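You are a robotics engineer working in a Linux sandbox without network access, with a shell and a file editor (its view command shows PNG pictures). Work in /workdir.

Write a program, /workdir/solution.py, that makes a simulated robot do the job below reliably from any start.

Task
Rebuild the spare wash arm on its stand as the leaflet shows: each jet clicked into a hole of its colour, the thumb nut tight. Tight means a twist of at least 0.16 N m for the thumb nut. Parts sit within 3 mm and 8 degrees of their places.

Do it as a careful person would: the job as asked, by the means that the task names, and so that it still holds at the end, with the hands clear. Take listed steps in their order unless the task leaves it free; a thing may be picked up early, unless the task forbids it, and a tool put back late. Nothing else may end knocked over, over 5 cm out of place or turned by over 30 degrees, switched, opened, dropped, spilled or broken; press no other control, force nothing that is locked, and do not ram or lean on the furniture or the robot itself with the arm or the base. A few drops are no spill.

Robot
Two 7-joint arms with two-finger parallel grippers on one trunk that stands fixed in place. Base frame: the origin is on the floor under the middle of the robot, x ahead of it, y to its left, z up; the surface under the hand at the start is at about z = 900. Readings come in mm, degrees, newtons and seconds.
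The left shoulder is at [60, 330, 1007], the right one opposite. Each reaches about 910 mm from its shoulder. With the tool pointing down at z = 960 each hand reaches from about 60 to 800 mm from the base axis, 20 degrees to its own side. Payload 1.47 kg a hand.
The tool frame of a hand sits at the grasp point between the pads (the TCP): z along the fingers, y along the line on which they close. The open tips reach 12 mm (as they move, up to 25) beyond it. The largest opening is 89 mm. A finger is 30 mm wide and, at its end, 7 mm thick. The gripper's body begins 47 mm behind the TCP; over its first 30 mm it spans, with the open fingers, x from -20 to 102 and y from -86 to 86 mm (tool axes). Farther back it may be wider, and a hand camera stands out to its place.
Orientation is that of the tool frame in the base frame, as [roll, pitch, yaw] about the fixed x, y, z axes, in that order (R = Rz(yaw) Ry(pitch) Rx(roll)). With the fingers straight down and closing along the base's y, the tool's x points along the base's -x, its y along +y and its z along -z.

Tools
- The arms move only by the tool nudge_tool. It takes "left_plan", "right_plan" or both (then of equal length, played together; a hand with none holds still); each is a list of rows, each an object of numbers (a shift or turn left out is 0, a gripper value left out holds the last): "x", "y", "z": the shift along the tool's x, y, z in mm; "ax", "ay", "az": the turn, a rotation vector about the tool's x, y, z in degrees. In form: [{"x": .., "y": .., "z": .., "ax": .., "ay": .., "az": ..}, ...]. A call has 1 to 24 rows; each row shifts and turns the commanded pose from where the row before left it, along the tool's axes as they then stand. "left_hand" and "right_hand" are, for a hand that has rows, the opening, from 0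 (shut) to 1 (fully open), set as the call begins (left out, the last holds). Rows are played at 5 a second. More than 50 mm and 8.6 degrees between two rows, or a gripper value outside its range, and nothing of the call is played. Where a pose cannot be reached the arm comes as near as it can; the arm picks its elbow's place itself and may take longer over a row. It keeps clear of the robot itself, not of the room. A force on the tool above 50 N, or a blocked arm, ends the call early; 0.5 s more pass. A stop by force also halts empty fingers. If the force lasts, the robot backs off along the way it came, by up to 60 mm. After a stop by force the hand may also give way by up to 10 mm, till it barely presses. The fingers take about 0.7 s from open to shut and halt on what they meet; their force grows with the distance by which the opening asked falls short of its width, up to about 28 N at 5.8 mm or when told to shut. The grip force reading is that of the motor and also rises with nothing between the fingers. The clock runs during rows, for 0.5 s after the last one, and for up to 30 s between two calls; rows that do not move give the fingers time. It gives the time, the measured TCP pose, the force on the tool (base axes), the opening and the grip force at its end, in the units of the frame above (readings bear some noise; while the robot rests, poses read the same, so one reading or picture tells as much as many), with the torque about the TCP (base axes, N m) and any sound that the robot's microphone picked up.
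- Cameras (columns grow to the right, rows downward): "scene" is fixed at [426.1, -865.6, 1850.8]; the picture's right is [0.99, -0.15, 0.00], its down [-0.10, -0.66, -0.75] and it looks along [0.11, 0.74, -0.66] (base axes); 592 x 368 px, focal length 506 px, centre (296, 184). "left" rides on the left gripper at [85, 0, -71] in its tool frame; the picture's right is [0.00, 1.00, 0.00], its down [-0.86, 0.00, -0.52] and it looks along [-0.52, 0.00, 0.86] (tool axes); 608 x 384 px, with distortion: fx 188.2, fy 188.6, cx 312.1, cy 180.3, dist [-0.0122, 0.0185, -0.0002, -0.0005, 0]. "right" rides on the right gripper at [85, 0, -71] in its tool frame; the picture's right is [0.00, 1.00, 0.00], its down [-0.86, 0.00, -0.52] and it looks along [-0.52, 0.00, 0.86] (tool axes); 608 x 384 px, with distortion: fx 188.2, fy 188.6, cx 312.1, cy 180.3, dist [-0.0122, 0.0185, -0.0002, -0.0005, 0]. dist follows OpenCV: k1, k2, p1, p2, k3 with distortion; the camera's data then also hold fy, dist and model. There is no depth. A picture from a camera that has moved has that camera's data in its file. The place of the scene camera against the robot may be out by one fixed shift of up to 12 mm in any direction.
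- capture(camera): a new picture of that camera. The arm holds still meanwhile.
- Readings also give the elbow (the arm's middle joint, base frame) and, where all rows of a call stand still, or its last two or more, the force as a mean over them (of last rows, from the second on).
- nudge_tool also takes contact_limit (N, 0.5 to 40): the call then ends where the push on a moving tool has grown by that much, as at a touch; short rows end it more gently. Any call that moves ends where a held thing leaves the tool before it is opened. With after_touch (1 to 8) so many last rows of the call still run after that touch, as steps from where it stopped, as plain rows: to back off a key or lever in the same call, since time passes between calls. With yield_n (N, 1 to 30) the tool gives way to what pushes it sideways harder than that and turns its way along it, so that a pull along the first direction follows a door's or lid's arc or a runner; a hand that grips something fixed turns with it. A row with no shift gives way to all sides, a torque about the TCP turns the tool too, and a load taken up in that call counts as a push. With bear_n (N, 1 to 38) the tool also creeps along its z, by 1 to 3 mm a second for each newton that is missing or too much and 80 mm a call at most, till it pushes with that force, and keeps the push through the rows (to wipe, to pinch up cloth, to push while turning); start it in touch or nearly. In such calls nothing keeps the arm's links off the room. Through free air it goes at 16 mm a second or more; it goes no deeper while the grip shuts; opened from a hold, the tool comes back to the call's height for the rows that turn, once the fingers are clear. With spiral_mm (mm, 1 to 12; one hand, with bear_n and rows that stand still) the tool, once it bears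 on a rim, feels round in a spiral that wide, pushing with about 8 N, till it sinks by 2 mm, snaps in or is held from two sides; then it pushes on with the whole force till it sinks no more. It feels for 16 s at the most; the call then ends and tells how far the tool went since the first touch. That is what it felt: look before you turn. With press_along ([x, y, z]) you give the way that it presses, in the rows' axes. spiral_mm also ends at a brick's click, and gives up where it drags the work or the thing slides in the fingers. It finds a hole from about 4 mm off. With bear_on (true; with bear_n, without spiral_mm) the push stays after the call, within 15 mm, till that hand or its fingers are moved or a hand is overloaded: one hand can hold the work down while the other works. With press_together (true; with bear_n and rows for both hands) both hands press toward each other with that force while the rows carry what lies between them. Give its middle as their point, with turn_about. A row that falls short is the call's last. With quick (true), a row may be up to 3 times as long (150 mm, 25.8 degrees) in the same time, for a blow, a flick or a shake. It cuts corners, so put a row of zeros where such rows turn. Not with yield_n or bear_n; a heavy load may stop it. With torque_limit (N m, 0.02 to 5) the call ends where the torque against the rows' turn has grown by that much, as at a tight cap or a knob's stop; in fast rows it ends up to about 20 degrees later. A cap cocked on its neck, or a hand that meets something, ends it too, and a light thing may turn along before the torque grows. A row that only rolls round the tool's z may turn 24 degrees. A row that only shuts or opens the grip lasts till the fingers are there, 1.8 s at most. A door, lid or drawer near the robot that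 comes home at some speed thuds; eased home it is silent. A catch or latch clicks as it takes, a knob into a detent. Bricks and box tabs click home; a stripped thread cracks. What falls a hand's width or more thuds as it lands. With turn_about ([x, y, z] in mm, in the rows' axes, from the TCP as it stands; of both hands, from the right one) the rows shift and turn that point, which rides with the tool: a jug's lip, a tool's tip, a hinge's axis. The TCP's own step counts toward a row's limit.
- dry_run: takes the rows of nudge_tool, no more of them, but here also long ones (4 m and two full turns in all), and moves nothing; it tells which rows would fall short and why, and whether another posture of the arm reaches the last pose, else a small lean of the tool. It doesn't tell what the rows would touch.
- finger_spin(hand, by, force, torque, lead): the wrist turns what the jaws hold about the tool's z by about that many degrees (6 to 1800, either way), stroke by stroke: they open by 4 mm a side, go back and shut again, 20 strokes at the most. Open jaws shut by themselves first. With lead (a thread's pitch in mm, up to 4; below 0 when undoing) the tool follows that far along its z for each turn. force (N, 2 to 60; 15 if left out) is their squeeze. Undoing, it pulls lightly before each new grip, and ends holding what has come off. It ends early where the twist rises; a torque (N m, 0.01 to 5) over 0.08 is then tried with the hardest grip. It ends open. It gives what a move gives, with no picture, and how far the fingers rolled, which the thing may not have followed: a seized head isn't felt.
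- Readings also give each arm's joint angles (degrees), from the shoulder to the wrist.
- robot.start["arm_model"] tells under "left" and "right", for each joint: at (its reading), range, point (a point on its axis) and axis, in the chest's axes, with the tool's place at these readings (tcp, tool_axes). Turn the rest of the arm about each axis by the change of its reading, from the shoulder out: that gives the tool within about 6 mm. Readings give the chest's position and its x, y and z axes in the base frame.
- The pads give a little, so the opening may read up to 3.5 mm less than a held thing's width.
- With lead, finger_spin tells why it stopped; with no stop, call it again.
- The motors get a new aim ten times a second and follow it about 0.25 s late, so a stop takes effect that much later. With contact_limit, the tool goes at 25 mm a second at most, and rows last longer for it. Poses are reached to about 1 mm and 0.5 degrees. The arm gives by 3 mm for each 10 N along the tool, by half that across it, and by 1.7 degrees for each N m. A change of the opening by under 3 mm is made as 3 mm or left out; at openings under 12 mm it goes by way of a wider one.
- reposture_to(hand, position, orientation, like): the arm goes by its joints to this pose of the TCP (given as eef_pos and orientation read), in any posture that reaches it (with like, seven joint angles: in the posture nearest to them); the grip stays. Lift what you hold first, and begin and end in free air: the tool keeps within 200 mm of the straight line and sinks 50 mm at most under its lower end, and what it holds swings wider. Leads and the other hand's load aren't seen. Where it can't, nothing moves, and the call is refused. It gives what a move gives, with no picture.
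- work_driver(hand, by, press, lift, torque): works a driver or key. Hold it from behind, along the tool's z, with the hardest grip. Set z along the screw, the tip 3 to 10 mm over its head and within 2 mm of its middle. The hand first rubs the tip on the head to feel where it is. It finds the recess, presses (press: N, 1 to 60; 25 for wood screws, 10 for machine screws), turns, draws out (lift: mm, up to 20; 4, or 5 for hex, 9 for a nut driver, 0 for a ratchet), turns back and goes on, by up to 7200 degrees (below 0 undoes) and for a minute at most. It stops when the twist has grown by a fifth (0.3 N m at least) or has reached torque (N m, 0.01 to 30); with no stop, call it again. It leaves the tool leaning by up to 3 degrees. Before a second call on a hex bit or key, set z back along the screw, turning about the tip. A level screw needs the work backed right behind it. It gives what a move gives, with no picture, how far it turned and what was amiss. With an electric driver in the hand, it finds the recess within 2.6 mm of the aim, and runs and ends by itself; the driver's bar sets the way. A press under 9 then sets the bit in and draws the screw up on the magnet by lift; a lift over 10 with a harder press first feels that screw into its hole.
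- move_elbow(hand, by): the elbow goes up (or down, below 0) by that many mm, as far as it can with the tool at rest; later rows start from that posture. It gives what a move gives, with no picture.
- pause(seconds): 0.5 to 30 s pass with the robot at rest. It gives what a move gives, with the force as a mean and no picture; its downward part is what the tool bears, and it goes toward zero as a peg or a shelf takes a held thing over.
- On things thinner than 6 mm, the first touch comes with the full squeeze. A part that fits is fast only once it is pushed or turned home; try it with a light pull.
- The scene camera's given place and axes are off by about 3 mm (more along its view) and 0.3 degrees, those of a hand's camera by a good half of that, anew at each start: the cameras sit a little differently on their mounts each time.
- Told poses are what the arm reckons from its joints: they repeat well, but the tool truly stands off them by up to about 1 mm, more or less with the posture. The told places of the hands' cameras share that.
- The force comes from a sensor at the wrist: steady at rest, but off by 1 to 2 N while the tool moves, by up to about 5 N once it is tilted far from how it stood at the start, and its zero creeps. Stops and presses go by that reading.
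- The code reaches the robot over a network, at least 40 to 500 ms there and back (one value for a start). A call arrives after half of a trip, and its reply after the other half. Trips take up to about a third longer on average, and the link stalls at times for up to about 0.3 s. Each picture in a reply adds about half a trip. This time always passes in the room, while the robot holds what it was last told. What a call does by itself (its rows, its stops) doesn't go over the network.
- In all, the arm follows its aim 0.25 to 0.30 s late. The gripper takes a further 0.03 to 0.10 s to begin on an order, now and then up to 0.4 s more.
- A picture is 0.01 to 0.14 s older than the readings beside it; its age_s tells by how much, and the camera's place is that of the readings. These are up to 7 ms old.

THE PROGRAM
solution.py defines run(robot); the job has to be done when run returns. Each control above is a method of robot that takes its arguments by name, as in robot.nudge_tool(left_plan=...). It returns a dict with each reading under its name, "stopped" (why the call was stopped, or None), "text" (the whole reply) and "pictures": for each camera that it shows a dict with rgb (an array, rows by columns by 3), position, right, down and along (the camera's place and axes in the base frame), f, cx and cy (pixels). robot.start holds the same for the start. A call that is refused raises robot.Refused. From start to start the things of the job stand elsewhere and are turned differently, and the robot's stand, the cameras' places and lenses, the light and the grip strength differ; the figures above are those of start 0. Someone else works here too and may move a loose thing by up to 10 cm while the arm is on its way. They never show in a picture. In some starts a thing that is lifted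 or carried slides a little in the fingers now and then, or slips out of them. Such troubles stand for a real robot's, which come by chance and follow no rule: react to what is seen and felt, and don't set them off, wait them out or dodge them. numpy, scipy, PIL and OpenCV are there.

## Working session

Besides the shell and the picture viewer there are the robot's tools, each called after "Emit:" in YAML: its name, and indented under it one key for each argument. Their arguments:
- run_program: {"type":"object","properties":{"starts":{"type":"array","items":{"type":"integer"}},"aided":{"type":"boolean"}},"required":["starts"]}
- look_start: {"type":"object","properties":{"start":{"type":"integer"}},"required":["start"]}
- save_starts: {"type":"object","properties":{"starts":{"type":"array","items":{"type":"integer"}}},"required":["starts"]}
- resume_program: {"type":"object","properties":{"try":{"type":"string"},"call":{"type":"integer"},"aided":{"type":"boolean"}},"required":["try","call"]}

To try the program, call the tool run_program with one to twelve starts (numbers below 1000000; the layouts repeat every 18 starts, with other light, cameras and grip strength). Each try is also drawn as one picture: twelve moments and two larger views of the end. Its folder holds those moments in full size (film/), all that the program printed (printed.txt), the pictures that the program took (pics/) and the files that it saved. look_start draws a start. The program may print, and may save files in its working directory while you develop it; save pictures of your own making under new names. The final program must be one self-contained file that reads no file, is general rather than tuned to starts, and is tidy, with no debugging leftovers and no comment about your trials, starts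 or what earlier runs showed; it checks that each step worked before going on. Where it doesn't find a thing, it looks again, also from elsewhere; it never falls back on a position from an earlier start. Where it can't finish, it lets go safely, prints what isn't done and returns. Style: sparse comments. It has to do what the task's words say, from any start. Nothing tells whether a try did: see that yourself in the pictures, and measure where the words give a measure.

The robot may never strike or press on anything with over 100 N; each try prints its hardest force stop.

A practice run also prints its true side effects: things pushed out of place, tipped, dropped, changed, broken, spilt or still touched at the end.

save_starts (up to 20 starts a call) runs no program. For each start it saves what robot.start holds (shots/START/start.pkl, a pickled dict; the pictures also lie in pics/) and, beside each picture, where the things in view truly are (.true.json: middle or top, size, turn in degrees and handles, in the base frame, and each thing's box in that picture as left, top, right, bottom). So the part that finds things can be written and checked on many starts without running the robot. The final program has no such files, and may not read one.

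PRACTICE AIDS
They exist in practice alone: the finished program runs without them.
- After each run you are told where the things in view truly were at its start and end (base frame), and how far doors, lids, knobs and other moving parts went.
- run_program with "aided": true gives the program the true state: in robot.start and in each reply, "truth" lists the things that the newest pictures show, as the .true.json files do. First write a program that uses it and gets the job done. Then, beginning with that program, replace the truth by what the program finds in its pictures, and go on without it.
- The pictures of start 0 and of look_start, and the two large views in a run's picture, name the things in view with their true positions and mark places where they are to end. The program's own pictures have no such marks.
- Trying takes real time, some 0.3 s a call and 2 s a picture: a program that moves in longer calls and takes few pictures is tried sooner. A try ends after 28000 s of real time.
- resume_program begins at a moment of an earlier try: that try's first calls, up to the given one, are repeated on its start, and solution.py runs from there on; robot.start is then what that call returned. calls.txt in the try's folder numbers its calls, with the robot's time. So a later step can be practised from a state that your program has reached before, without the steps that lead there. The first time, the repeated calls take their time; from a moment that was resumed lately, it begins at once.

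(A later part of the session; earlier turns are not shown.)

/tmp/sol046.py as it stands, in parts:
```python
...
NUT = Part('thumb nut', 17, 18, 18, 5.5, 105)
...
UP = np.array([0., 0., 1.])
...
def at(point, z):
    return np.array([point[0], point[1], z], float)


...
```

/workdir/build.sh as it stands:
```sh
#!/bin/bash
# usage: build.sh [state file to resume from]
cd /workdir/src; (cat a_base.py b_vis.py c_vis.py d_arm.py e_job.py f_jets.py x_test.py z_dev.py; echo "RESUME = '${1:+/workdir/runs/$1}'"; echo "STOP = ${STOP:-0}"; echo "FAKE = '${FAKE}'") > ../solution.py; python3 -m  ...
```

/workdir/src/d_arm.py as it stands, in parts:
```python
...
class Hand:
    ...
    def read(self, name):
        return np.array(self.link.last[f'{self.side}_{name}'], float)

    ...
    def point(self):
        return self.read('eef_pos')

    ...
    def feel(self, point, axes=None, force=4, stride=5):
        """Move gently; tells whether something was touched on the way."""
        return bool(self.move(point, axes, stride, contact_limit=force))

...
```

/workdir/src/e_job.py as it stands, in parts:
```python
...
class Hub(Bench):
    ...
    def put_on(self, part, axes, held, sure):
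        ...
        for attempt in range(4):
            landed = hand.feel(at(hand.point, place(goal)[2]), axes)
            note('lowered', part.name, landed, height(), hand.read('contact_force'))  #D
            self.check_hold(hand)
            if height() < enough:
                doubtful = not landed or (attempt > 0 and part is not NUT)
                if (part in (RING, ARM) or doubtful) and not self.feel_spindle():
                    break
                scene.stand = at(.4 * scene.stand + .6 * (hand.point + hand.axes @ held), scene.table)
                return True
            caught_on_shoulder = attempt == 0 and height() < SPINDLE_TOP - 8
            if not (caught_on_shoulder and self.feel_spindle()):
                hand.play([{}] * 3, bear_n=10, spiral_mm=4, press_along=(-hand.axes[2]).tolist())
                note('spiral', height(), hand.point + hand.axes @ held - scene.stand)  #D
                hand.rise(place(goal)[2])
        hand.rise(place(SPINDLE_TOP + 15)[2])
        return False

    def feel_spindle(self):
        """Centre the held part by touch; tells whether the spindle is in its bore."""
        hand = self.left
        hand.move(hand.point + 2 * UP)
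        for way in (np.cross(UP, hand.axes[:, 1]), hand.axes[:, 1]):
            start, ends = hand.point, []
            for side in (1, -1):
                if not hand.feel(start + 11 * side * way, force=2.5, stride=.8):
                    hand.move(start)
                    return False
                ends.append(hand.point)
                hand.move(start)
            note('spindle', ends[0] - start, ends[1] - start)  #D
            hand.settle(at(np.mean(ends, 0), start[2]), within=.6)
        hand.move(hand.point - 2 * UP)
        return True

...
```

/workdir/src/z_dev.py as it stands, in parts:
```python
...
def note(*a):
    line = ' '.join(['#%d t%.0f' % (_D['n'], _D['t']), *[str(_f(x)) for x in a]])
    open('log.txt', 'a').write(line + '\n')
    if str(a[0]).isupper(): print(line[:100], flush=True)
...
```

```bash
cd /workdir; cat src/d_arm.py | sed -n 1,313p
```

```text
class Chain:
    """The arm's kinematics, used to foresee which paths it can follow."""

    def __init__(self, start, side):
        model = start['arm_model'][side]
        chest, origin = np.array(start['chest axes'], float).T, np.array(start['chest position'], float)
        self.zero, self.limits = np.array(model['at'], float), np.array(model['range'], float)
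        self.points = np.array(model['point']) @ chest.T + origin
        self.axes = np.array([unit(chest @ axis) for axis in model['axis']])
        self.tcp = chest @ model['tcp'] + origin
        self.tool = Rotation.from_matrix(chest @ np.array(model['tool_axes']).T).as_matrix()
        self.shoulder = self.points[0]

    def forward(self, joints):
        rotation, shift, points, axes = np.eye(3), np.zeros(3), [], []
        for point, axis, angle in zip(self.points, self.axes, joints - self.zero):
            points.append(rotation @ point + shift)
            axes.append(rotation @ axis)
            rotation = rotation @ turn(axis * angle)
            shift = points[-1] - rotation @ point
        return rotation @ self.tcp + shift, rotation @ self.tool, np.array(points), np.array(axes)

    def in_reach(self, point, axes):
        flange = point - 247 * axes[:, 2] - self.shoulder
        along = flange @ axes[:, 2]
        return 190 < np.hypot(np.sqrt(max(flange @ flange - along ** 2, 0)) - 76, along) < 634

    def solve(self, joints, point, axes):
        for _ in range(10):
            tcp, rotation, points, hinges = self.forward(joints)
            error = np.r_[point - tcp, 200 * cv2.Rodrigues(axes @ rotation.T)[0][:, 0]]
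            if abs(error).max() < .7:
                return joints, points
            jacobian = np.vstack([np.cross(hinges, tcp - points).T, 200 * hinges.T])
            step = jacobian.T @ np.linalg.solve(jacobian @ jacobian.T + 25 * np.eye(6), error)
            joints = joints + np.degrees(step) * min(1, .3 / abs(step).max())
        return None, None

    def follow(self, joints, poses, table):
        """Joint angles at the end of these poses, or None where the arm would be strained, whipped or low."""
        margin = min(5, self.margin(joints) - 1)
        twists = np.maximum([50, 115], abs(joints[[2, 4]]) + 8)
        for pose in poses:
            before, (joints, points) = joints, self.solve(joints, *pose)
            if (joints is None or self.margin(joints) < margin or (abs(joints[[2, 4]]) > twists).any()
                    or abs(joints - before)[:6].max() > 20 or norm(points[4] - self.shoulder) > 641
                    or points[3, 2] < table + 150 or points[4, 2] < table + 115):
                return None
        return joints

    def margin(self, joints):
        return min((joints - self.limits[:, 0]).min(), (self.limits[:, 1] - joints).min())


def between(start, goal, stride=45., long_way=False):
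    """Poses along a straight line, short enough for one row each."""
    change = start[1].T @ goal[1]
    swing = np.cross(UP, change[:, 2])
    swing = unit(swing) * np.degrees(np.arctan2(norm(swing), change[2, 2]))
    roll = azimuth((turn(-swing) @ change)[:, 0])
    if long_way:
        roll -= np.copysign(360, roll)
    count = int(max(1, np.ceil(norm(goal[0] - start[0]) / stride), np.ceil(np.hypot(norm(swing), roll) / 8)))
    return [(start[0] + (goal[0] - start[0]) * f, start[1] @ turn(swing * f) @ turn(UP * roll * f))
            for f in np.linspace(0, 1, count + 1)]


def rows_of(poses):
    return [dict(zip(('x', 'y', 'z', 'ax', 'ay', 'az'), map(float, [*a.T @ (q - p), *turn_of(a.T @ b)])))
            for (p, a), (q, b) in zip(poses, poses[1:])]


def gripper_balls(opening):
    """The gripper as rows of x, y, z and radius in the tool frame."""
    tip, half = reach(opening), opening / 2
    balls = [(x, side * y, tip - back, 0) for side in (-1, 1) for x in (-15, -7.5, 0, 7.5, 15)
             for y in (half, half + 7.5) for back in (0, 8)]
    balls += [(x, side * (half + 4), tip - back, 6) for side in (-1, 1) for x in (-10, 0, 10) for back in (17, 26, 35)]
    balls += [(x, side * (half + out), tip - back, 12) for side in (-1, 1) for x in (-8, 8)
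              for back, out in ((46, 5), (58, 16), (72, 31))]
    balls += [(0, side * y, tip - back, 9) for side in (-1, 1) for back, y in ((64, half + 30), (73, 49 + .7 * half))]
    balls += [(x, y * (half + 28), -62, 17) for x in (-5, 15) for y in np.linspace(-1, 1, 7)]
    balls += [(x, y, -70, 22) for x in (40, 62, 84) for y in (-18, 0, 18)]
    balls += [(0, y, -110, 45) for y in (-35, 0, 35)] + [(55, 0, -105, 42)]
    balls += [(0, 0, z, 58) for z in (-150, -195, -240)]
    return np.array(balls, float)


class Link:
    """Calls the robot and keeps its latest readings."""

    def __init__(self, robot):
        self.robot, self.last, self.snaps = robot, dict(robot.start), 0

    def call(self, name, **arguments):
        reply = getattr(self.robot, name)(**arguments)
        self.last.update(reply)
        for line in reply['text'].splitlines():
            if line.startswith('heard'):
                self.snaps += line.count('snap')
        trace(self, name, arguments, reply)  #D
        return reply


class Hand:
    def __init__(self, link, side):
        self.link, self.side, self.out = link, side, 1 if side == 'left' else -1
        self.chain = Chain(link.robot.start, side)
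        self.fix, self.table = np.zeros(6), TABLE
        self.load, self.origin = np.zeros((0, 4)), None
        self.rest = np.array([340., 470 * self.out, 1150]), tool(25 * self.out, 10)
        self.ready = np.array([430., 220 * self.out, 1120]), tool(-15 * self.out, 15)

    def read(self, name):
        return np.array(self.link.last[f'{self.side}_{name}'], float)

    @property
    def point(self):
        return self.read('eef_pos')

    @property
    def axes(self):
        return Rotation.from_euler('xyz', self.read('orientation'), degrees=True).as_matrix()

    @property
    def pose(self):
        return self.point, self.axes

    @property
    def opening(self):
        return float(self.read('opening'))

    def bearing(self, point):
        return azimuth(point - self.chain.shoulder)

    def play(self, rows, opening=None, **options):
        """Play rows; gives the reason for a stop, or None."""
        if opening is not None:
            options[f'{self.side}_hand'] = float(np.clip(opening / 89, 0, 1))
        for first in range(0, len(rows), 24):
            stop = self.link.call('nudge_tool', **{f'{self.side}_plan': rows[first:first + 24]}, **options)['stopped']
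            if stop:
                return stop

    def move(self, point, axes=None, stride=45., long_way=False, **options):
        goal = point, self.axes if axes is None else axes
        return self.play(rows_of(between(self.pose, goal, stride, long_way)), **options)

    def settle(self, point, axes=None, within=.4, **options):
        """Repeat a short move until the joints' slack is taken up."""
        axes = self.axes if axes is None else axes
        for _ in range(6):
            if norm((self.point - point) * [1, 1, .6]) < within and norm(turn_of(self.axes.T @ axes)) < 1:
                return None
            stop = self.move(point, axes, 20, **options)
            if stop:
                return stop

    def feel(self, point, axes=None, force=4, stride=5):
        """Move gently; tells whether something was touched on the way."""
        return bool(self.move(point, axes, stride, contact_limit=force))

    def rise(self, z):
        """Straight up to that height, also out of a press."""
        goal, axes = at(self.point, z), self.axes
        for _ in range(5):
            if self.point[2] > z - 2:
                break
            self.move(goal, axes, 12 if z - self.point[2] < 45 else 25)

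    def grip(self, opening):
        self.play([{}] * (4 if abs(self.opening - opening) > 25 else 3), opening)
        if opening:
            self.load = np.zeros((0, 4))

    def carry(self, points, radius):
        points = (np.array(points) - self.point) @ self.axes
        self.load, self.origin = np.c_[points, np.full(len(points), radius)], self.pose

    def force(self):
        self.link.call('pause', seconds=.5)
        return self.read('mean force')

    def look(self):
        self.link.call('pause', seconds=.5)
        picture = self.link.call('capture', camera=self.side)['pictures'][self.side]
        keep(self, picture)  #D
        return View(picture, *self.pose, self.opening, self.fix)


class Jet:
    def __init__(self, colour, head, axis, racked=False):
        self.colour, self.head, self.axis, self.racked = colour, head, axis, racked


class Scene:
    """What is known to stand on the table, and paths round it."""

    def __init__(self, table):
        self.table = table
        self.stand = self.first_stand = self.bar = self.block = self.parts_tray = None
        self.parts, self.mounted, self.jets, self.filled = {}, [], [], set()

    @property
    def bar_top(self):
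        return self.table + BAR_TOP + (ARM.seat if ARM in self.mounted else 0)

    def hole(self, offset):
        return self.bar.point((offset, 0), self.bar_top)

    def floor(self, point):
        """Height of what lies under a loose thing."""
        if self.block is not None and self.block.outside(point) < 0:
            return self.table + BLOCK_TOP
        if self.parts_tray is not None and self.parts_tray.outside(point) < 0:
            return self.table + TRAY_FLOOR
        return self.table + (BASE_TOP if apart(point, self.stand) < BASE_RADIUS else 0)

    def solids(self, but=None):
        """Upright prisms as (box, rounding, top)."""
        def post(point, radius, top):
            return Box(point, 0, (0, 0)), radius, top

        def rim(box, half):
            return [(Box(box.point(side * np.eye(2)[k] * (half[k] - 2), 0), box.angle + 90 * k, (0, half[1 - k] - 2)),
                     2, self.table + TRAY_RIM) for side in (-1, 1) for k in (0, 1)]

        table, solids = self.table, []
        if self.stand is not None:
            solids += [post(self.stand, 70, table + BASE_TOP), post(self.stand, 16, table + RING.seat),
                       post(self.stand, 9, table + SPINDLE_TOP)]
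            solids += [post(self.stand, part.radius, table + part.seat + part.height) for part in self.mounted]
        if self.bar is not None and but is not ARM:
            solids += [(self.bar, 0, self.bar_top), post(self.bar.centre, ARM.radius, self.bar_top + 4)]
            solids += [post(self.hole(offset), 9, self.bar_top + 15) for offset in self.filled]
        if self.block is not None:
            solids += [(self.block, 0, table + BLOCK_TOP)] + rim(self.block, JET_TRAY_HALF)
        if self.parts_tray is not None:
            solids += [(self.parts_tray, 0, table + TRAY_FLOOR)] + rim(self.parts_tray, PARTS_TRAY_HALF)
        solids += [post(top, part.radius, top[2]) for part, top in self.parts.items() if part is not but]
        for jet in self.jets:
            if jet is not but:
                for offset, radius in ((-2, 9), (2, 9), (14, 5)):
                    point = jet.head + offset * jet.axis
                    solids.append(post(point, radius, point[2] + (4.5 if jet.racked else radius)))
        return solids

    def room(self, points, but=None):
        """Level distance to the nearest thing."""
        return np.min([box.outside(points) - rounding for box, rounding, _ in self.solids(but)], 0)

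    def clearance(self, poses, balls, but=None, slack=0.):
        """Least gap for each pose; slack widens all things sideways."""
        points = np.array([point + balls[:, :3] @ axes.T for point, axes in poses])
        gaps, radii = points[..., 2] - self.table, balls[:, 3]
        middles, bottoms = points.mean(0), points[..., 2].min(0) - radii
        spreads = np.linalg.norm(points - middles, axis=2).max(0) + radii
        for box, rounding, top in self.solids(but):
            near = (bottoms < top + 15) & (box.outside(middles) - spreads < rounding + slack + 15)
            if near.any():
                side, above = box.outside(points[:, near]) - rounding - slack, points[:, near, 2] - top
                gap = np.hypot(np.maximum(side, 0), np.maximum(above, 0)) + np.minimum(np.maximum(side, above), 0)
                gaps[:, near] = np.minimum(gaps[:, near], gap)
        return np.minimum((gaps - radii).min(1), 15)

    def beyond(self, point):
        """How far a point goes into the room left for the leaflet, which leans behind the stand's first place."""
        back = np.clip(self.first_stand[0], self.stand[0] - 60, self.stand[0])
        return max(0., point[0] - back - 90 - .6 * (point[2] - self.table))

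    def overreach(self, pose):
        return self.beyond(pose[0] + pose[1] @ CAMERA_EDGE)

    def path(self, hand, state, stops, balls, but=None):
        """Legs through these poses and the state at the end, or None."""
        (pose, joints), legs = state, []
        ends = self.clearance([pose, stops[-1]], balls, but)
        for index, stop in enumerate(stops):
            need = min(12, ends[0] - 1 if index == 0 else 12, ends[1] - 1 if index == len(stops) - 1 else 12)
            if not hand.chain.in_reach(*stop):
                return None
            for long_way in (False, True):
                after = hand.chain.follow(joints, between(pose, stop, long_way=long_way)[1:], self.table)
                if after is not None:
                    break
            if after is None or self.clearance(between(pose, stop, 14, long_way), balls, but).min() < need:
                return None
            legs.append((stop, long_way))
            pose, joints = stop, after
        return legs, (pose, joints)

    def route(self, hand, state, goal, balls, but=None):
        """The simplest path that keeps clear: straight, over the top, or by way of the ready pose."""
        def raised(pose, z):
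            point = at(pose[0], max(z, pose[0][2]))
            for _ in range(12):
                if hand.chain.in_reach(point, pose[1]):
                    break
                point = point - 10 * heading(hand.bearing(point))
            return point, pose[1]

        start, table = state[0], self.table
        if not hand.chain.in_reach(*goal):
            return None
        low, high = max(start[0][2], goal[0][2], table + 125), table + 205
        for stops in ([], [raised(start, low), raised(goal, low)], [raised(start, high), raised(goal, high)],
                      [raised(start, high), hand.ready, raised(goal, high)]):
            stops = [s for s in stops if norm(s[0] - start[0]) > 1 and norm(s[0] - goal[0]) > 1]
            found = self.path(hand, state, stops + [goal], balls, but)
            if found:
                return found
```

```bash
cd /workdir; cat src/x_test.py src/z_dev.py; cat src/a_base.py; cat dev/nut1.py; ls runs | tail -30
```

```text
_run = run
def run(robot):
    if 'fresh' in FAKE:
        import glob
        robot.start.update(_pk.load(open(sorted(glob.glob('/workdir/runs/%s/state*.pk' % FAKE.split('=')[-1]))[0], 'rb'))['start'])
    if 'shove' in FAKE:
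        job = Job(robot); job.get_bearings(); sc, h = job.scene, job.left
        old = sc.stand; sc.stand = None; rng = np.random.default_rng()
        cands = [old + rng.uniform(75, 112) * heading(rng.uniform(0, 360)) for _ in range(1500)]
        cands = [c for c in cands if sc.room(c - 8 * unit(c - old)) > 74 and c[0] < old[0] + 62] or [old]
        new = max(cands, key=lambda c: max(apart(c, k.chain.shoulder) for k in (job.left, job.right))) if 'far' in FAKE else cands[0]
        sc.stand = old
        for lean in (0, 10, 20):
            ax = tool(h.bearing(old), lean); p = old + 62 * UP - ax @ [0, 0, 16]
            if h.chain.in_reach(p + new - old + 70 * UP, ax) and h.chain.in_reach(p + 75 * UP, ax): break
        job.travel(h, p + 75 * UP, ax, 40); h.feel(p, ax); h.grip(0)
        h.move(h.point + new - old, stride=4); h.play([{}] * 3, yield_n=2); h.grip(40); h.rise(p[2] + 80)
        note('SHOVED', old, new, [t['centre'] for t in _things('stand')])
        sc.stand = new; job.travel(h, *h.ready, 89)
        robot.start.update(job.link.last)
    if STOP:
        job = Job(robot)
        mode = int(abs(robot.start['left_eef_pos'][0]) * 10) % 2
        if 'back' in FAKE:
            real_put, real_pick, seen = job.put_on, job.pick_part, []
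            def put_on(part, axes, held, sure):
                if mode == 0 and part not in seen:
                    seen.append(part)
                    job.travel(job.left, job.scene.stand + [-100, 0, 200], axes)
                    note('FAKE no way', part.name)
                    raise NoWay('fake')
                return real_put(part, axes, held, sure)
            def pick_part(part, *a):
                hold = real_pick(part, *a)
                if mode == 1 and hold and part not in seen:
                    seen.append(part)
                    note('FAKE slip', part.name)
                    job.left.move(job.left.point + [-15, -15, 10])
                    job.left.grip(job.left.opening + 14)
                    raise Slipped('fake')
                return hold
            job.put_on, job.pick_part = put_on, pick_part
        if 'offset' in FAKE:
            real_see, blind = job.see_part, [ARM, ARM, ROSE, ROSE]
            job.see_part = lambda part: blind.remove(part) if part in blind else real_see(part)
        try:
            job.get_bearings()
            for part in (RING, ARM, BUSH, ROSE, NUT)[:STOP]:
                if 'offset' in FAKE and part in job.scene.parts:
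                    job.scene.parts[part] = job.scene.parts[part] + np.random.uniform(10, 22) * heading(np.random.uniform(0, 360))
                dump(job)
                if FAKE and part.name in FAKE:
                    a = np.random.uniform(0, 360); job.scene.stand = job.scene.stand + np.random.uniform(25, 70) * heading(a)
                    if ARM in job.scene.mounted: job.scene.bar = Box(job.scene.stand, job.scene.bar.angle, BAR_HALF)
                    note('FAKE', part.name, job.scene.stand)
                job.mount(part)
            dump(job)
        except Trouble as e:
            note('TROUBLE', e)
        for hand in (job.left, job.right):
            job.stand_down(hand)
        return note('END')
    if not RESUME:
        _run(robot)
        return note('END')
    job = restore(robot, RESUME)
    try:
        for part in (RING, ARM, BUSH, ROSE, NUT):
            if part not in job.scene.mounted:
                job.mount(part)
                dump(job)
        for colour in COLOURS:
            if not any(HOLES[o] == colour for o in job.clicked):
                if not job.scene.filled:
                    job.search_jets(colour)
                job.fit_jets(colour)
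                dump(job)
    except Trouble as e:
        note('TROUBLE', e)
    for hand in (job.left, job.right):
        job.stand_down(hand)
    note('END')

import pickle as _pk, time as _tm
np.set_printoptions(suppress=True, linewidth=220, precision=1)
_D = dict(n=0, k=0, link=None, t=0)
def _f(x):
    if isinstance(x, (float, np.floating)): return round(float(x), 2)
    if isinstance(x, np.ndarray): return str(x.round(1)).replace('  ', ' ')
    if isinstance(x, (list, tuple)): return '[' + ' '.join(str(_f(y)) for y in x) + ']'
    return x
def note(*a):
    line = ' '.join(['#%d t%.0f' % (_D['n'], _D['t']), *[str(_f(x)) for x in a]])
    open('log.txt', 'a').write(line + '\n')
    if str(a[0]).isupper(): print(line[:100], flush=True)
def trace(link, name, args, o):
    _D['n'] += 1; _D['link'] = link; _D['t'] = o.get('t', _D['t'])
    ex = [l[:90] for l in o['text'].split('\n') if l.startswith('heard')]
    st = o.get('stopped')
    if st: open('stops.txt', 'a').write('#%d %s\n' % (_D['n'], st))
    if ex or (st and 'contact_limit' not in args and 'torque_limit' not in args): note('   >', name, (st or '')[:120], ex)
def keep(hand, pic):
    L = hand.link.last
    _pk.dump(dict(pic=pic, side=hand.side, fix=hand.fix.copy(), read={k: v for k, v in L.items() if k != 'pictures'}), open('p%03d.pkl' % _D['n'], 'wb'))
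def _things(name): return [t for t in (_D['link'].last.get('truth') or []) if name in t['name']]
def truth(name, p, foot=False, axis=None):
    name = {'wash arm': 'spare wash'}.get(name, name)
    T = _things(name)
    if not T: return
    t = min(T, key=lambda t: apart(t['centre'], p)); e = np.array(p[:2]) - t['centre'][:2]
    if axis is not None: note('   err', name, p + 6 * axis - t['centre'], 'tilt', round(np.degrees(np.arccos(np.clip(-axis[2], -1, 1)))), t['tilt'])
    else: note('   err', name, e, *(('dz', p[2] - t['foot_top_z'][0], 'tilt', t['tilt']) if foot else ()))
def dump(job):
    s = job.scene
    _pk.dump(dict(hands={h.side: (h.fix, h.table) for h in (job.left, job.right)}, stand=s.stand, filled=s.filled, mounted=[p.name for p in s.mounted],
                  boxes={k: b and (b.centre, b.angle, b.half) for k, b in dict(bar=s.bar, block=s.block, parts_tray=s.parts_tray).items()},
                  jets=[(j.colour, j.head, j.axis, j.racked) for j in s.jets], parts={p.name: v for p, v in s.parts.items()}, clicked=job.clicked,
                  start={k: job.link.robot.start[k] for k in ('arm_model', 'chest axes', 'chest position')}), open('state%d.pk' % _D['n'], 'wb'))
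def restore(robot, path):
    d = _pk.load(open(path, 'rb')); robot.start.update(d['start']); job = Job(robot); s = job.scene
    P = {p.name: p for p in (RING, ARM, BUSH, ROSE, NUT)}
    for h in (job.left, job.right): h.fix[:], h.table = d['hands'][h.side]
    s.stand, s.filled, s.mounted, job.clicked = d['stand'], d['filled'], [P[n] for n in d['mounted']], d['clicked']
    s.first_stand = s.stand
    for k, b in d['boxes'].items(): setattr(s, k, b and Box(*b))
    s.jets = [Jet(*j) for j in d['jets']]; s.parts = {P[n]: v for n, v in d['parts'].items()}
    job.link.snaps = len(job.clicked)
    _D['n'] = int(path.split('state')[-1][:-3])
    return job
"""Rebuild the spare wash arm: ring, arm, bush, rose and nut go on the stand, then the jets."""
from collections import namedtuple
from contextlib import suppress
from heapq import heappop, heappush
from itertools import islice, product

import cv2
import numpy as np
from scipy.optimize import least_squares, minimize
from scipy.spatial.transform import Rotation

# Lengths are in mm, angles in degrees; heights of parts count from the table.
Part = namedtuple('Part', 'name radius thick height bore seat')
RING = Part('bearing ring', 19, 12, 12, 6.5, 40)
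ARM = Part('wash arm', 26, 26, 26, 10.5, 52)
BUSH = Part('hub bush', 19, 12, 32, 6.5, 58)
ROSE = Part('rinse rose', 27, 14, 14, 6.3, 90)
NUT = Part('thumb nut', 17, 18, 18, 5.5, 105)
TABLE = 900.
SPINDLE_TOP, BASE_RADIUS, BASE_TOP, PITCH = 119, 69.5, 14, 1.5
BAR_HALF, BAR_TOP = np.array([195., 16.]), 22
HOLES = {-175: 'red', -135: 'yellow', -95: 'blue', -55: 'blue',
         55: 'blue', 95: 'blue', 135: 'yellow', 175: 'red'}
COLOURS = ('blue', 'yellow', 'red')
BLOCK_HALF, BLOCK_TOP = np.array([82.6, 50.2]), 20
JET_TRAY_HALF, PARTS_TRAY_HALF, TRAY_RIM, TRAY_FLOOR = (95, 70), (95, 85), 12, 4
# A jet is two convex bodies, each a list of (offset from the head's centre toward the tip, radius).
JET_BODIES = (((-6.5, 7), (-3.8, 9), (6.5, 9)), ((6.5, 5), (15, 5), (18.5, 3)))
HEAD, TIP = 6.5, 18.5
UP = np.array([0., 0., 1.])


class Trouble(Exception):
    """A step could not be done."""


def norm(v):
    return float(np.linalg.norm(v))


def unit(v):
    return np.asarray(v, float) / max(norm(v), 1e-9)


def turn(vector):
    return cv2.Rodrigues(np.radians(np.asarray(vector, float)))[0]


def turn_of(matrix):
    return np.degrees(Rotation.from_matrix(matrix).as_rotvec())


def heading(angle):
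    return np.array([np.cos(np.radians(angle)), np.sin(np.radians(angle)), 0.])


def azimuth(v):
    return float(np.degrees(np.arctan2(v[1], v[0])))


def wrap(angle, period=360):
    return (angle + period / 2) % period - period / 2


def at(point, z):
    return np.array([point[0], point[1], z], float)


def apart(a, b):
    return float(np.hypot(a[0] - b[0], a[1] - b[1]))


def tool(yaw, lean=0.):
    """Fingers down with the camera toward yaw, then leant so that they point that way."""
    return turn([0, 0, yaw]) @ turn([0, -lean, 0]) @ np.diag([1., -1., -1.])


def reach(opening):
    """How far the fingertips stand beyond the TCP."""
    return float(np.interp(opening, [0, 14, 28, 40, 53, 71, 89], [24.5, 25.1, 24.9, 23.9, 22, 17.9, 12]))


def outline(opening):
    """Half width of the gripper at distances behind the fingertips."""
    half = opening / 2
    return (0, half + 7.5), (38, half + 9), (55, half + 24), (70, half + 42)

import glob,re,numpy as np
for log in sorted(glob.glob('/workdir/runs/0[1-5]*/log.txt')):
    L=open(log).read().split('\n')
    for i,l in enumerate(L):
        if 'lowered thumb nut' in l: print(log[14:-8],l.split('nut')[1],'|',' '.join(L[i+1].split()[2:])[:70])
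046_start268
046_start269
046_start270
046_start271
047_start262
048_start262
049_start262
050_start262
051_start262
052_start262
053_start262
054_start153
054_start261
054_start266
055_start272
055_start273
055_start274
055_start275
055_start276
055_start277
055_start278
055_start279
055_start280
055_start281
055_start282
055_start283
056_start281
057_start281
058_start281
059_start281
```

```bash
cd /workdir; for d in 056 057 058 059; do echo == $d; cat runs/${d}_start281/printed.txt | head -40; done; cat dev/peek.py; sed -n 215,245p runs/055_start281/calls.txt | cut -c1-260; python3 dev/nut1.py | tail -40
```

```text
== 056
stopped in row 3 (left hand): the force on the tool changed by as much as was asked; the commanded pose now lies on the row's line, as far along as the tool got 361.1 [[570.3, 2.2, 1044.5], [-179.8, -0.4, -32.6], [1.5, -1.9, -0.4], [0.02, -0.05, -0.01], 33.6, [14.9, 29.3, 27.0, 67.5, -13.2, 85.6, 7.2]]
{'name': 'spindle stand', 'centre': [569.0, 2.0, 959.0], 'size': [138.0, 139.0, 119.0], 'yaw': -176.0, 'tilt': 0, 'foot_top_z': [900.0, 1019.0]}
{'name': 'thumb nut', 'centre': [569.0, 3.0, 1026.0], 'size': [34.0, 34.0, 18.0], 'yaw': -116.0, 'tilt': 0, 'foot_top_z': [1017.0, 1035.0]}
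== 057
None 363.2 [[569.6, 2.5, 1046.2], [179.9, 0.1, 166.1], [-2.6, -1.0, 2.7], [0.03, 0.09, 0.01], 33.6, [0.8, 36.4, 52.7, 65.8, -28.3, 90.1, -146.5]]
{'name': 'spindle stand', 'centre': [569.0, 2.0, 959.0], 'size': [138.0, 139.0, 119.0], 'yaw': -176.0, 'tilt': 0, 'foot_top_z': [900.0, 1019.0]}
{'name': 'thumb nut', 'centre': [571.0, 2.0, 1027.0], 'size': [34.0, 34.0, 18.0], 'yaw': 82.0, 'tilt': 1, 'foot_top_z': [1017.0, 1036.0]}
== 058
None 365.3 [[569.6, 2.6, 1046.2], [179.9, 0.1, 165.9], [-0.1, -0.3, 0.0], [0.04, -0.02, 0.0], 43.6, [0.9, 36.4, 52.7, 65.8, -28.3, 90.1, -146.7]]
{'name': 'spindle stand', 'centre': [569.0, 2.0, 959.0], 'size': [138.0, 139.0, 119.0], 'yaw': -176.0, 'tilt': 0, 'foot_top_z': [900.0, 1019.0]}
{'name': 'thumb nut', 'centre': [561.0, 4.0, 1022.0], 'size': [34.0, 34.0, 18.0], 'yaw': 88.0, 'tilt': 44, 'foot_top_z': [1001.0, 1043.0]}
== 059
chamfer PULL False [-0.2  0.9  5.7]
 after pull [ 570.1    3.1 1050.2] [ 0.4 -0.1 -0.3] [([569.0, 2.0, 959.0], 0), ([569.0, 4.0, 1031.0], 0)]
 back [ 570.3    2.2 1042.7] [ 0.4 -0.6  0. ] [([569.0, 2.0, 959.0], 0), ([569.0, 2.0, 1023.0], 0)]
stopped in row 3 (left hand): it sank and bears again, or is held from two sides; the commanded pose is now the measured one
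spiral [ 570.2    2.2 1042.6] [-0.3 -0.1  0.4] [([569.0, 2.0, 959.0], 0), ([569.0, 2.0, 1023.0], 0)]
feel [ 570.2    2.2 1042.6] [ 0.4 -0.4  0.2] [([569.0, 2.0, 959.0], 0), ([569.0, 2.0, 1023.0], 0)]
0deg PULL True [0. 0. 0.]
 after pull [ 570.2    2.2 1042.6] [-0.2  0.  -0.6] [([569.0, 2.0, 959.0], 0), ([569.0, 2.0, 1023.0], 0)]
 back [ 570.2    2.2 1042.6] [ 0.1 -0.1  0.3] [([569.0, 2.0, 959.0], 0), ([569.0, 2.0, 1023.0], 0)]
(24, None)
turned [ 569.8    2.  1042.5] [-0.1 -0.5  0.2] [([569.0, 2.0, 959.0], 0), ([569.0, 2.0, 1023.0], 0)]
+24 PULL True [0. 0. 0.]
 after pull [ 569.8    2.  1042.5] [ 0.2 -0.2 -0.6] [([569.0, 2.0, 959.0], 0), ([569.0, 2.0, 1023.0], 0)]
 back [ 569.8    2.  1042.5] [ 0.8 -0.1  0.1] [([569.0, 2.0, 959.0], 0), ([569.0, 2.0, 1023.0], 0)]
(32, None)
turned [ 569.4    1.5 1042.2] [-1.9 -1.9  0.2] [([569.0, 2.0, 959.0], 0), ([569.0, 2.0, 1023.0], 0)]
+32 PULL True [0.1 0.  0. ]
 after pull [ 569.5    1.5 1042.2] [ 0.  -1.8  0.3] [([569.0, 2.0, 959.0], 0), ([569.0, 2.0, 1023.0], 0)]
 back [ 569.5    1.4 1042.2] [-0.8 -2.4  0.5] [([569.0, 2.0, 959.0], 0), ([569.0, 2.0, 1023.0], 0)]
(48, None)
turned [ 568.7    2.  1042. ] [-4.2 -1.   0.9] [([569.0, 2.0, 959.0], 0), ([569.0, 2.0, 1023.0], 0)]
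+48 PULL True [-0.1 -0.2  0. ]
 after pull [ 568.6    1.8 1042. ] [-1.6 -2.2 -0.2] [([569.0, 2.0, 959.0], 0), ([569.0, 2.0, 1023.0], 0)]
 back [ 568.6    1.8 1042. ] [-1.4 -2.5  0. ] [([569.0, 2.0, 959.0], 0), ([569.0, 2.0, 1023.0], 0)]
def run(robot):
    s = robot.start
    print(s['stopped'], s['t'], [s['left_' + k] for k in ('eef_pos', 'orientation', 'contact_force', 'ft_torque', 'opening', 'joint angles')])
    for t in robot.capture(camera='left')['truth']:
        if 'nut' in t['name'] or 'stand' in t['name']: print(t)
215 338.5 s pause
216 338.8 s capture
217 340.4 s nudge_tool
218 342.2 s nudge_tool
219 343.2 s nudge_tool
220 345.1 s nudge_tool
221 346.6 s nudge_tool
222 347.9 s nudge_tool
223 350.6 s nudge_tool
224 351.8 s pause
225 352.1 s capture
226 353.3 s nudge_tool
227 354.5 s nudge_tool
228 355.5 s nudge_tool
229 356.5 s nudge_tool
230 357.5 s nudge_tool
231 358.5 s nudge_tool
232 359.6 s nudge_tool
233 361.1 s nudge_tool
234 363.2 s nudge_tool
235 365.3 s nudge_tool
236 368.9 s nudge_tool
237 369.9 s nudge_tool
238 370.9 s nudge_tool
239 372.9 s nudge_tool
240 374.9 s nudge_tool
241 376.0 s nudge_tool
242 377.1 s nudge_tool
243 381.3 s nudge_tool
244 382.5 s pause
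245 382.8 s capture
042_start1  True 114.1 [ 0.5 -1.4 0.6] | stroke 161 161 None [0.2 0. 0. ] [-3.3 0.6 -0.1]
042_start2  True 117.71 [-0.2 -0.1 -0.6] | > nudge_tool stopped in row 3 (left hand): it sank and bears again, or
042_start2  True 113.69 [-0.5 0.4 0.1] | stroke 56 56 None [-0. -0. 0.1] [-2.4 -0.6 -0.3]
042_start3  True 113.6 [-0.3 -0.7 0.7] | stroke 80 80 None [0. 0. 0.] [-1.8 -0.1 -0.1]
042_start4  True 114.1 [0.1 0.2 0.6] | stroke 161 161 None [-0. 0. -0.] [0.1 0.7 0.1]
042_start5  True 114.11 [ 1.7 -1.2 -2.8] | stroke 56 56 None [-0. 0. -0.] [ 0. 0.2 -0.3]
042_start6  True 114.02 [ 0.3 -0.3 0.2] | stroke 64 64 None [-0. 0. -0.] [ 2.3 -3.1 -1. ]
042_start7  True 114.1 [ 0.2 -0.3 -0.2] | stroke 64 64 None [ 0.1 -0. 0. ] [ 2.2 -2.8 -0.4]
042_start8  True 116.5 [-0.6 0.2 -1.2] | stroke 88 88 None [ 0.1 0. -0. ] [-0.3 -0.1 0.8]
043_start10  True 115.6 [-0.2 0.3 -0.8] | stroke 56 56 None [-0.1 0.1 -0. ] [-1.4 1.1 0.6]
043_start11  True 114.0 [-0.3 0.  0.7] | stroke 64 64 None [ 0.1 -0.2 0.1] [-3.9 1.2 0. ]
043_start12  True 113.9 [-0.7 -0.1 0.6] | stroke 72 72 None [-0.1 -0.3 0.1] [-3.6 -2.8 0. ]
043_start13  True 113.8 [ 0.7 0.5 -0.3] | stroke 72 72 None [0.1 0. 0. ] [-3.4 -2.1 -0.6]
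043_start14  True 114.2 [ 0.6 -0.1 0.5] | stroke 161 161 None [-0. 0.1 0. ] [-3.2 1.2 0.3]
043_start15  True 113.81 [-0.6 0.4 0.5] | stroke 64 64 None [ 0. -0.1 0. ] [ 4.5 -1. -0.1]
043_start16  True 116.61 [-0.6 0.1 0.2] | stroke 161 161 None [0. 0. 0.] [ 0. -0.1 -0.2]
043_start17  True 114.1 [-0.2 0.  0.5] | stroke 56 56 None [ 0. -0.1 0. ] [-0.4 0.9 -1.2]
044_start1  True 116.9 [ 0.2 -1.1 -0.2] | stroke 161 161 None [0.1 0.1 0. ] [-2.8 -1.2 0. ]
044_start10  True 113.7 [ 0. -0.2 0. ] | stroke 80 80 None [-0. -0. 0.] [-3.8 -1. -0.9]
044_start15  True 114.1 [ 0. -0.1 1.1] | stroke 88 88 None [-0. -0. -0.] [-2.3 0.5 0. ]
044_start2  True 113.56 [-0.5 0.2 0.1] | stroke 56 56 None [-0.1 0. 0. ] [-1. -0.6 -0.3]
044_start3  True 114.03 [ 0. -0.5 -0.1] | stroke 32 32 None [ 0.1 -0. 0. ] [ 0.4 -0.5 0. ]
044_start9  True 114.01 [-0.1 -0.5 0.5] | stroke 56 56 None [ 0.2 -0.1 0. ] [-1. 0.9 0. ]
045_start14  True 119.1 [-0.3 0.4 0. ] | > nudge_tool stopped in row 3 (left hand): it sank and bears again, or
045_start14  True 113.8 [-0.1 -0.3 0.4] | stroke 161 161 None [-0. 0. 0.] [-6.1 3.5 0.8]
046_start260  True 114.0 [-0.5 -0.2 0.7] | stroke 161 161 None [0. 0.1 0. ] [-4.6 0. 1.4]
046_start261  True 113.8 [0.1 0.1 0.5] | stroke 80 80 None [ 0. -0.1 0. ] [-2.9 0.5 -0.1]
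046_start262  True 113.7 [ 0.5 -0.7 0.1] | stroke 112 112 None [-0. -0. 0.] [ 1.5 -2.9 -0.8]
046_start263  True 114.1 [ 0.4 -0.4 -0.2] | stroke 161 161 None [-0. 0. 0.] [-6.6 3.5 -0.3]
046_start264  True 114.2 [ 0.8 -0.1 0.4] | stroke 161 161 None [-0.1 0.1 0. ] [-2.1 0.5 -0.7]
046_start265  True 114.01 [-0.3 0.2 -0.4] | stroke 80 80 None [-0.1 -0.1 0. ] [-2.3 -1.8 -0.8]
046_start266  True 114.3 [-0.3 -0.8 0.9] | stroke 161 161 None [ 0.3 -0.1 0. ] [ 1.4 -3.5 0.3]
046_start267  True 114.1 [-0.3 -0.2 0.5] | stroke 161 161 None [-0.1 -0. 0. ] [-6.3 1.6 0.2]
046_start268  True 114.2 [-0.3 -0.1 -0.4] | stroke 161 161 None [ 0. -0. 0.] [-7.4 2.9 0.6]
046_start269  True 113.8 [-0.1 0.4 0.2] | stroke 161 161 None [0. 0. 0.] [-6.7 4.5 0.3]
046_start270  True 113.7 [ 0.3 -0.1 0.1] | stroke 161 161 None [-0. 0.1 0. ] [-3.2 0. 0.3]
046_start271  True 114.1 [ 0.2 -0.3 0.2] | stroke 161 161 None [0.1 0. 0. ] [ 0.1 -0.5 0.5]
054_start153  True 114.0 [-0.4 0.5 1. ] | stroke 80 80 None [-0.1 -0.1 0. ] [-3.2 -0.1 0.7]
054_start261  True 113.89 [ 0.3 -0.4 0.5] | stroke 56 56 None [ 0. -0.1 0. ] [ 1.2 -2.4 -0.4]
054_start266  True 114.4 [-0.6 -0.1 0.8] | stroke 161 161 None [-0. -0.1 0. ] [-5.3 2.8 0.4]
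```

```bash
cd /workdir; python3 - <<'E'
p='src/e_job.py'; s=open(p).read()
old="""                scene.stand = at(.4 * scene.stand + .6 * (hand.point + hand.axes @ held), scene.table)
                return True
"""
new="""                if part is not NUT or self.thread_holds():
                    scene.stand = at(.4 * scene.stand + .6 * (hand.point + hand.axes @ held), scene.table)
                    return True
"""
assert old in s; s=s.replace(old,new)
old="""    def feel_spindle(self):
"""
new='''    def thread_holds(self):
        """Whether the held nut resists a light pull; if not, it is set down on the spindle again."""
        hand = self.left
        start = hand.point
        holds = hand.feel(start + 4 * UP, force=2.5, stride=.8) and hand.point[2] < start[2] + 2.5
        note('PULL', holds, hand.point - start)  #D
        if not holds:
            hand.feel(start - 6 * UP)
        return holds

    def feel_spindle(self):
'''
assert s.count(old)==1; s=s.replace(old,new)
open(p,'w').write(s)
E
STOP=5 ./build.sh
```

```text
2315 ../solution.py
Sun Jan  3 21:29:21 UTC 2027
```

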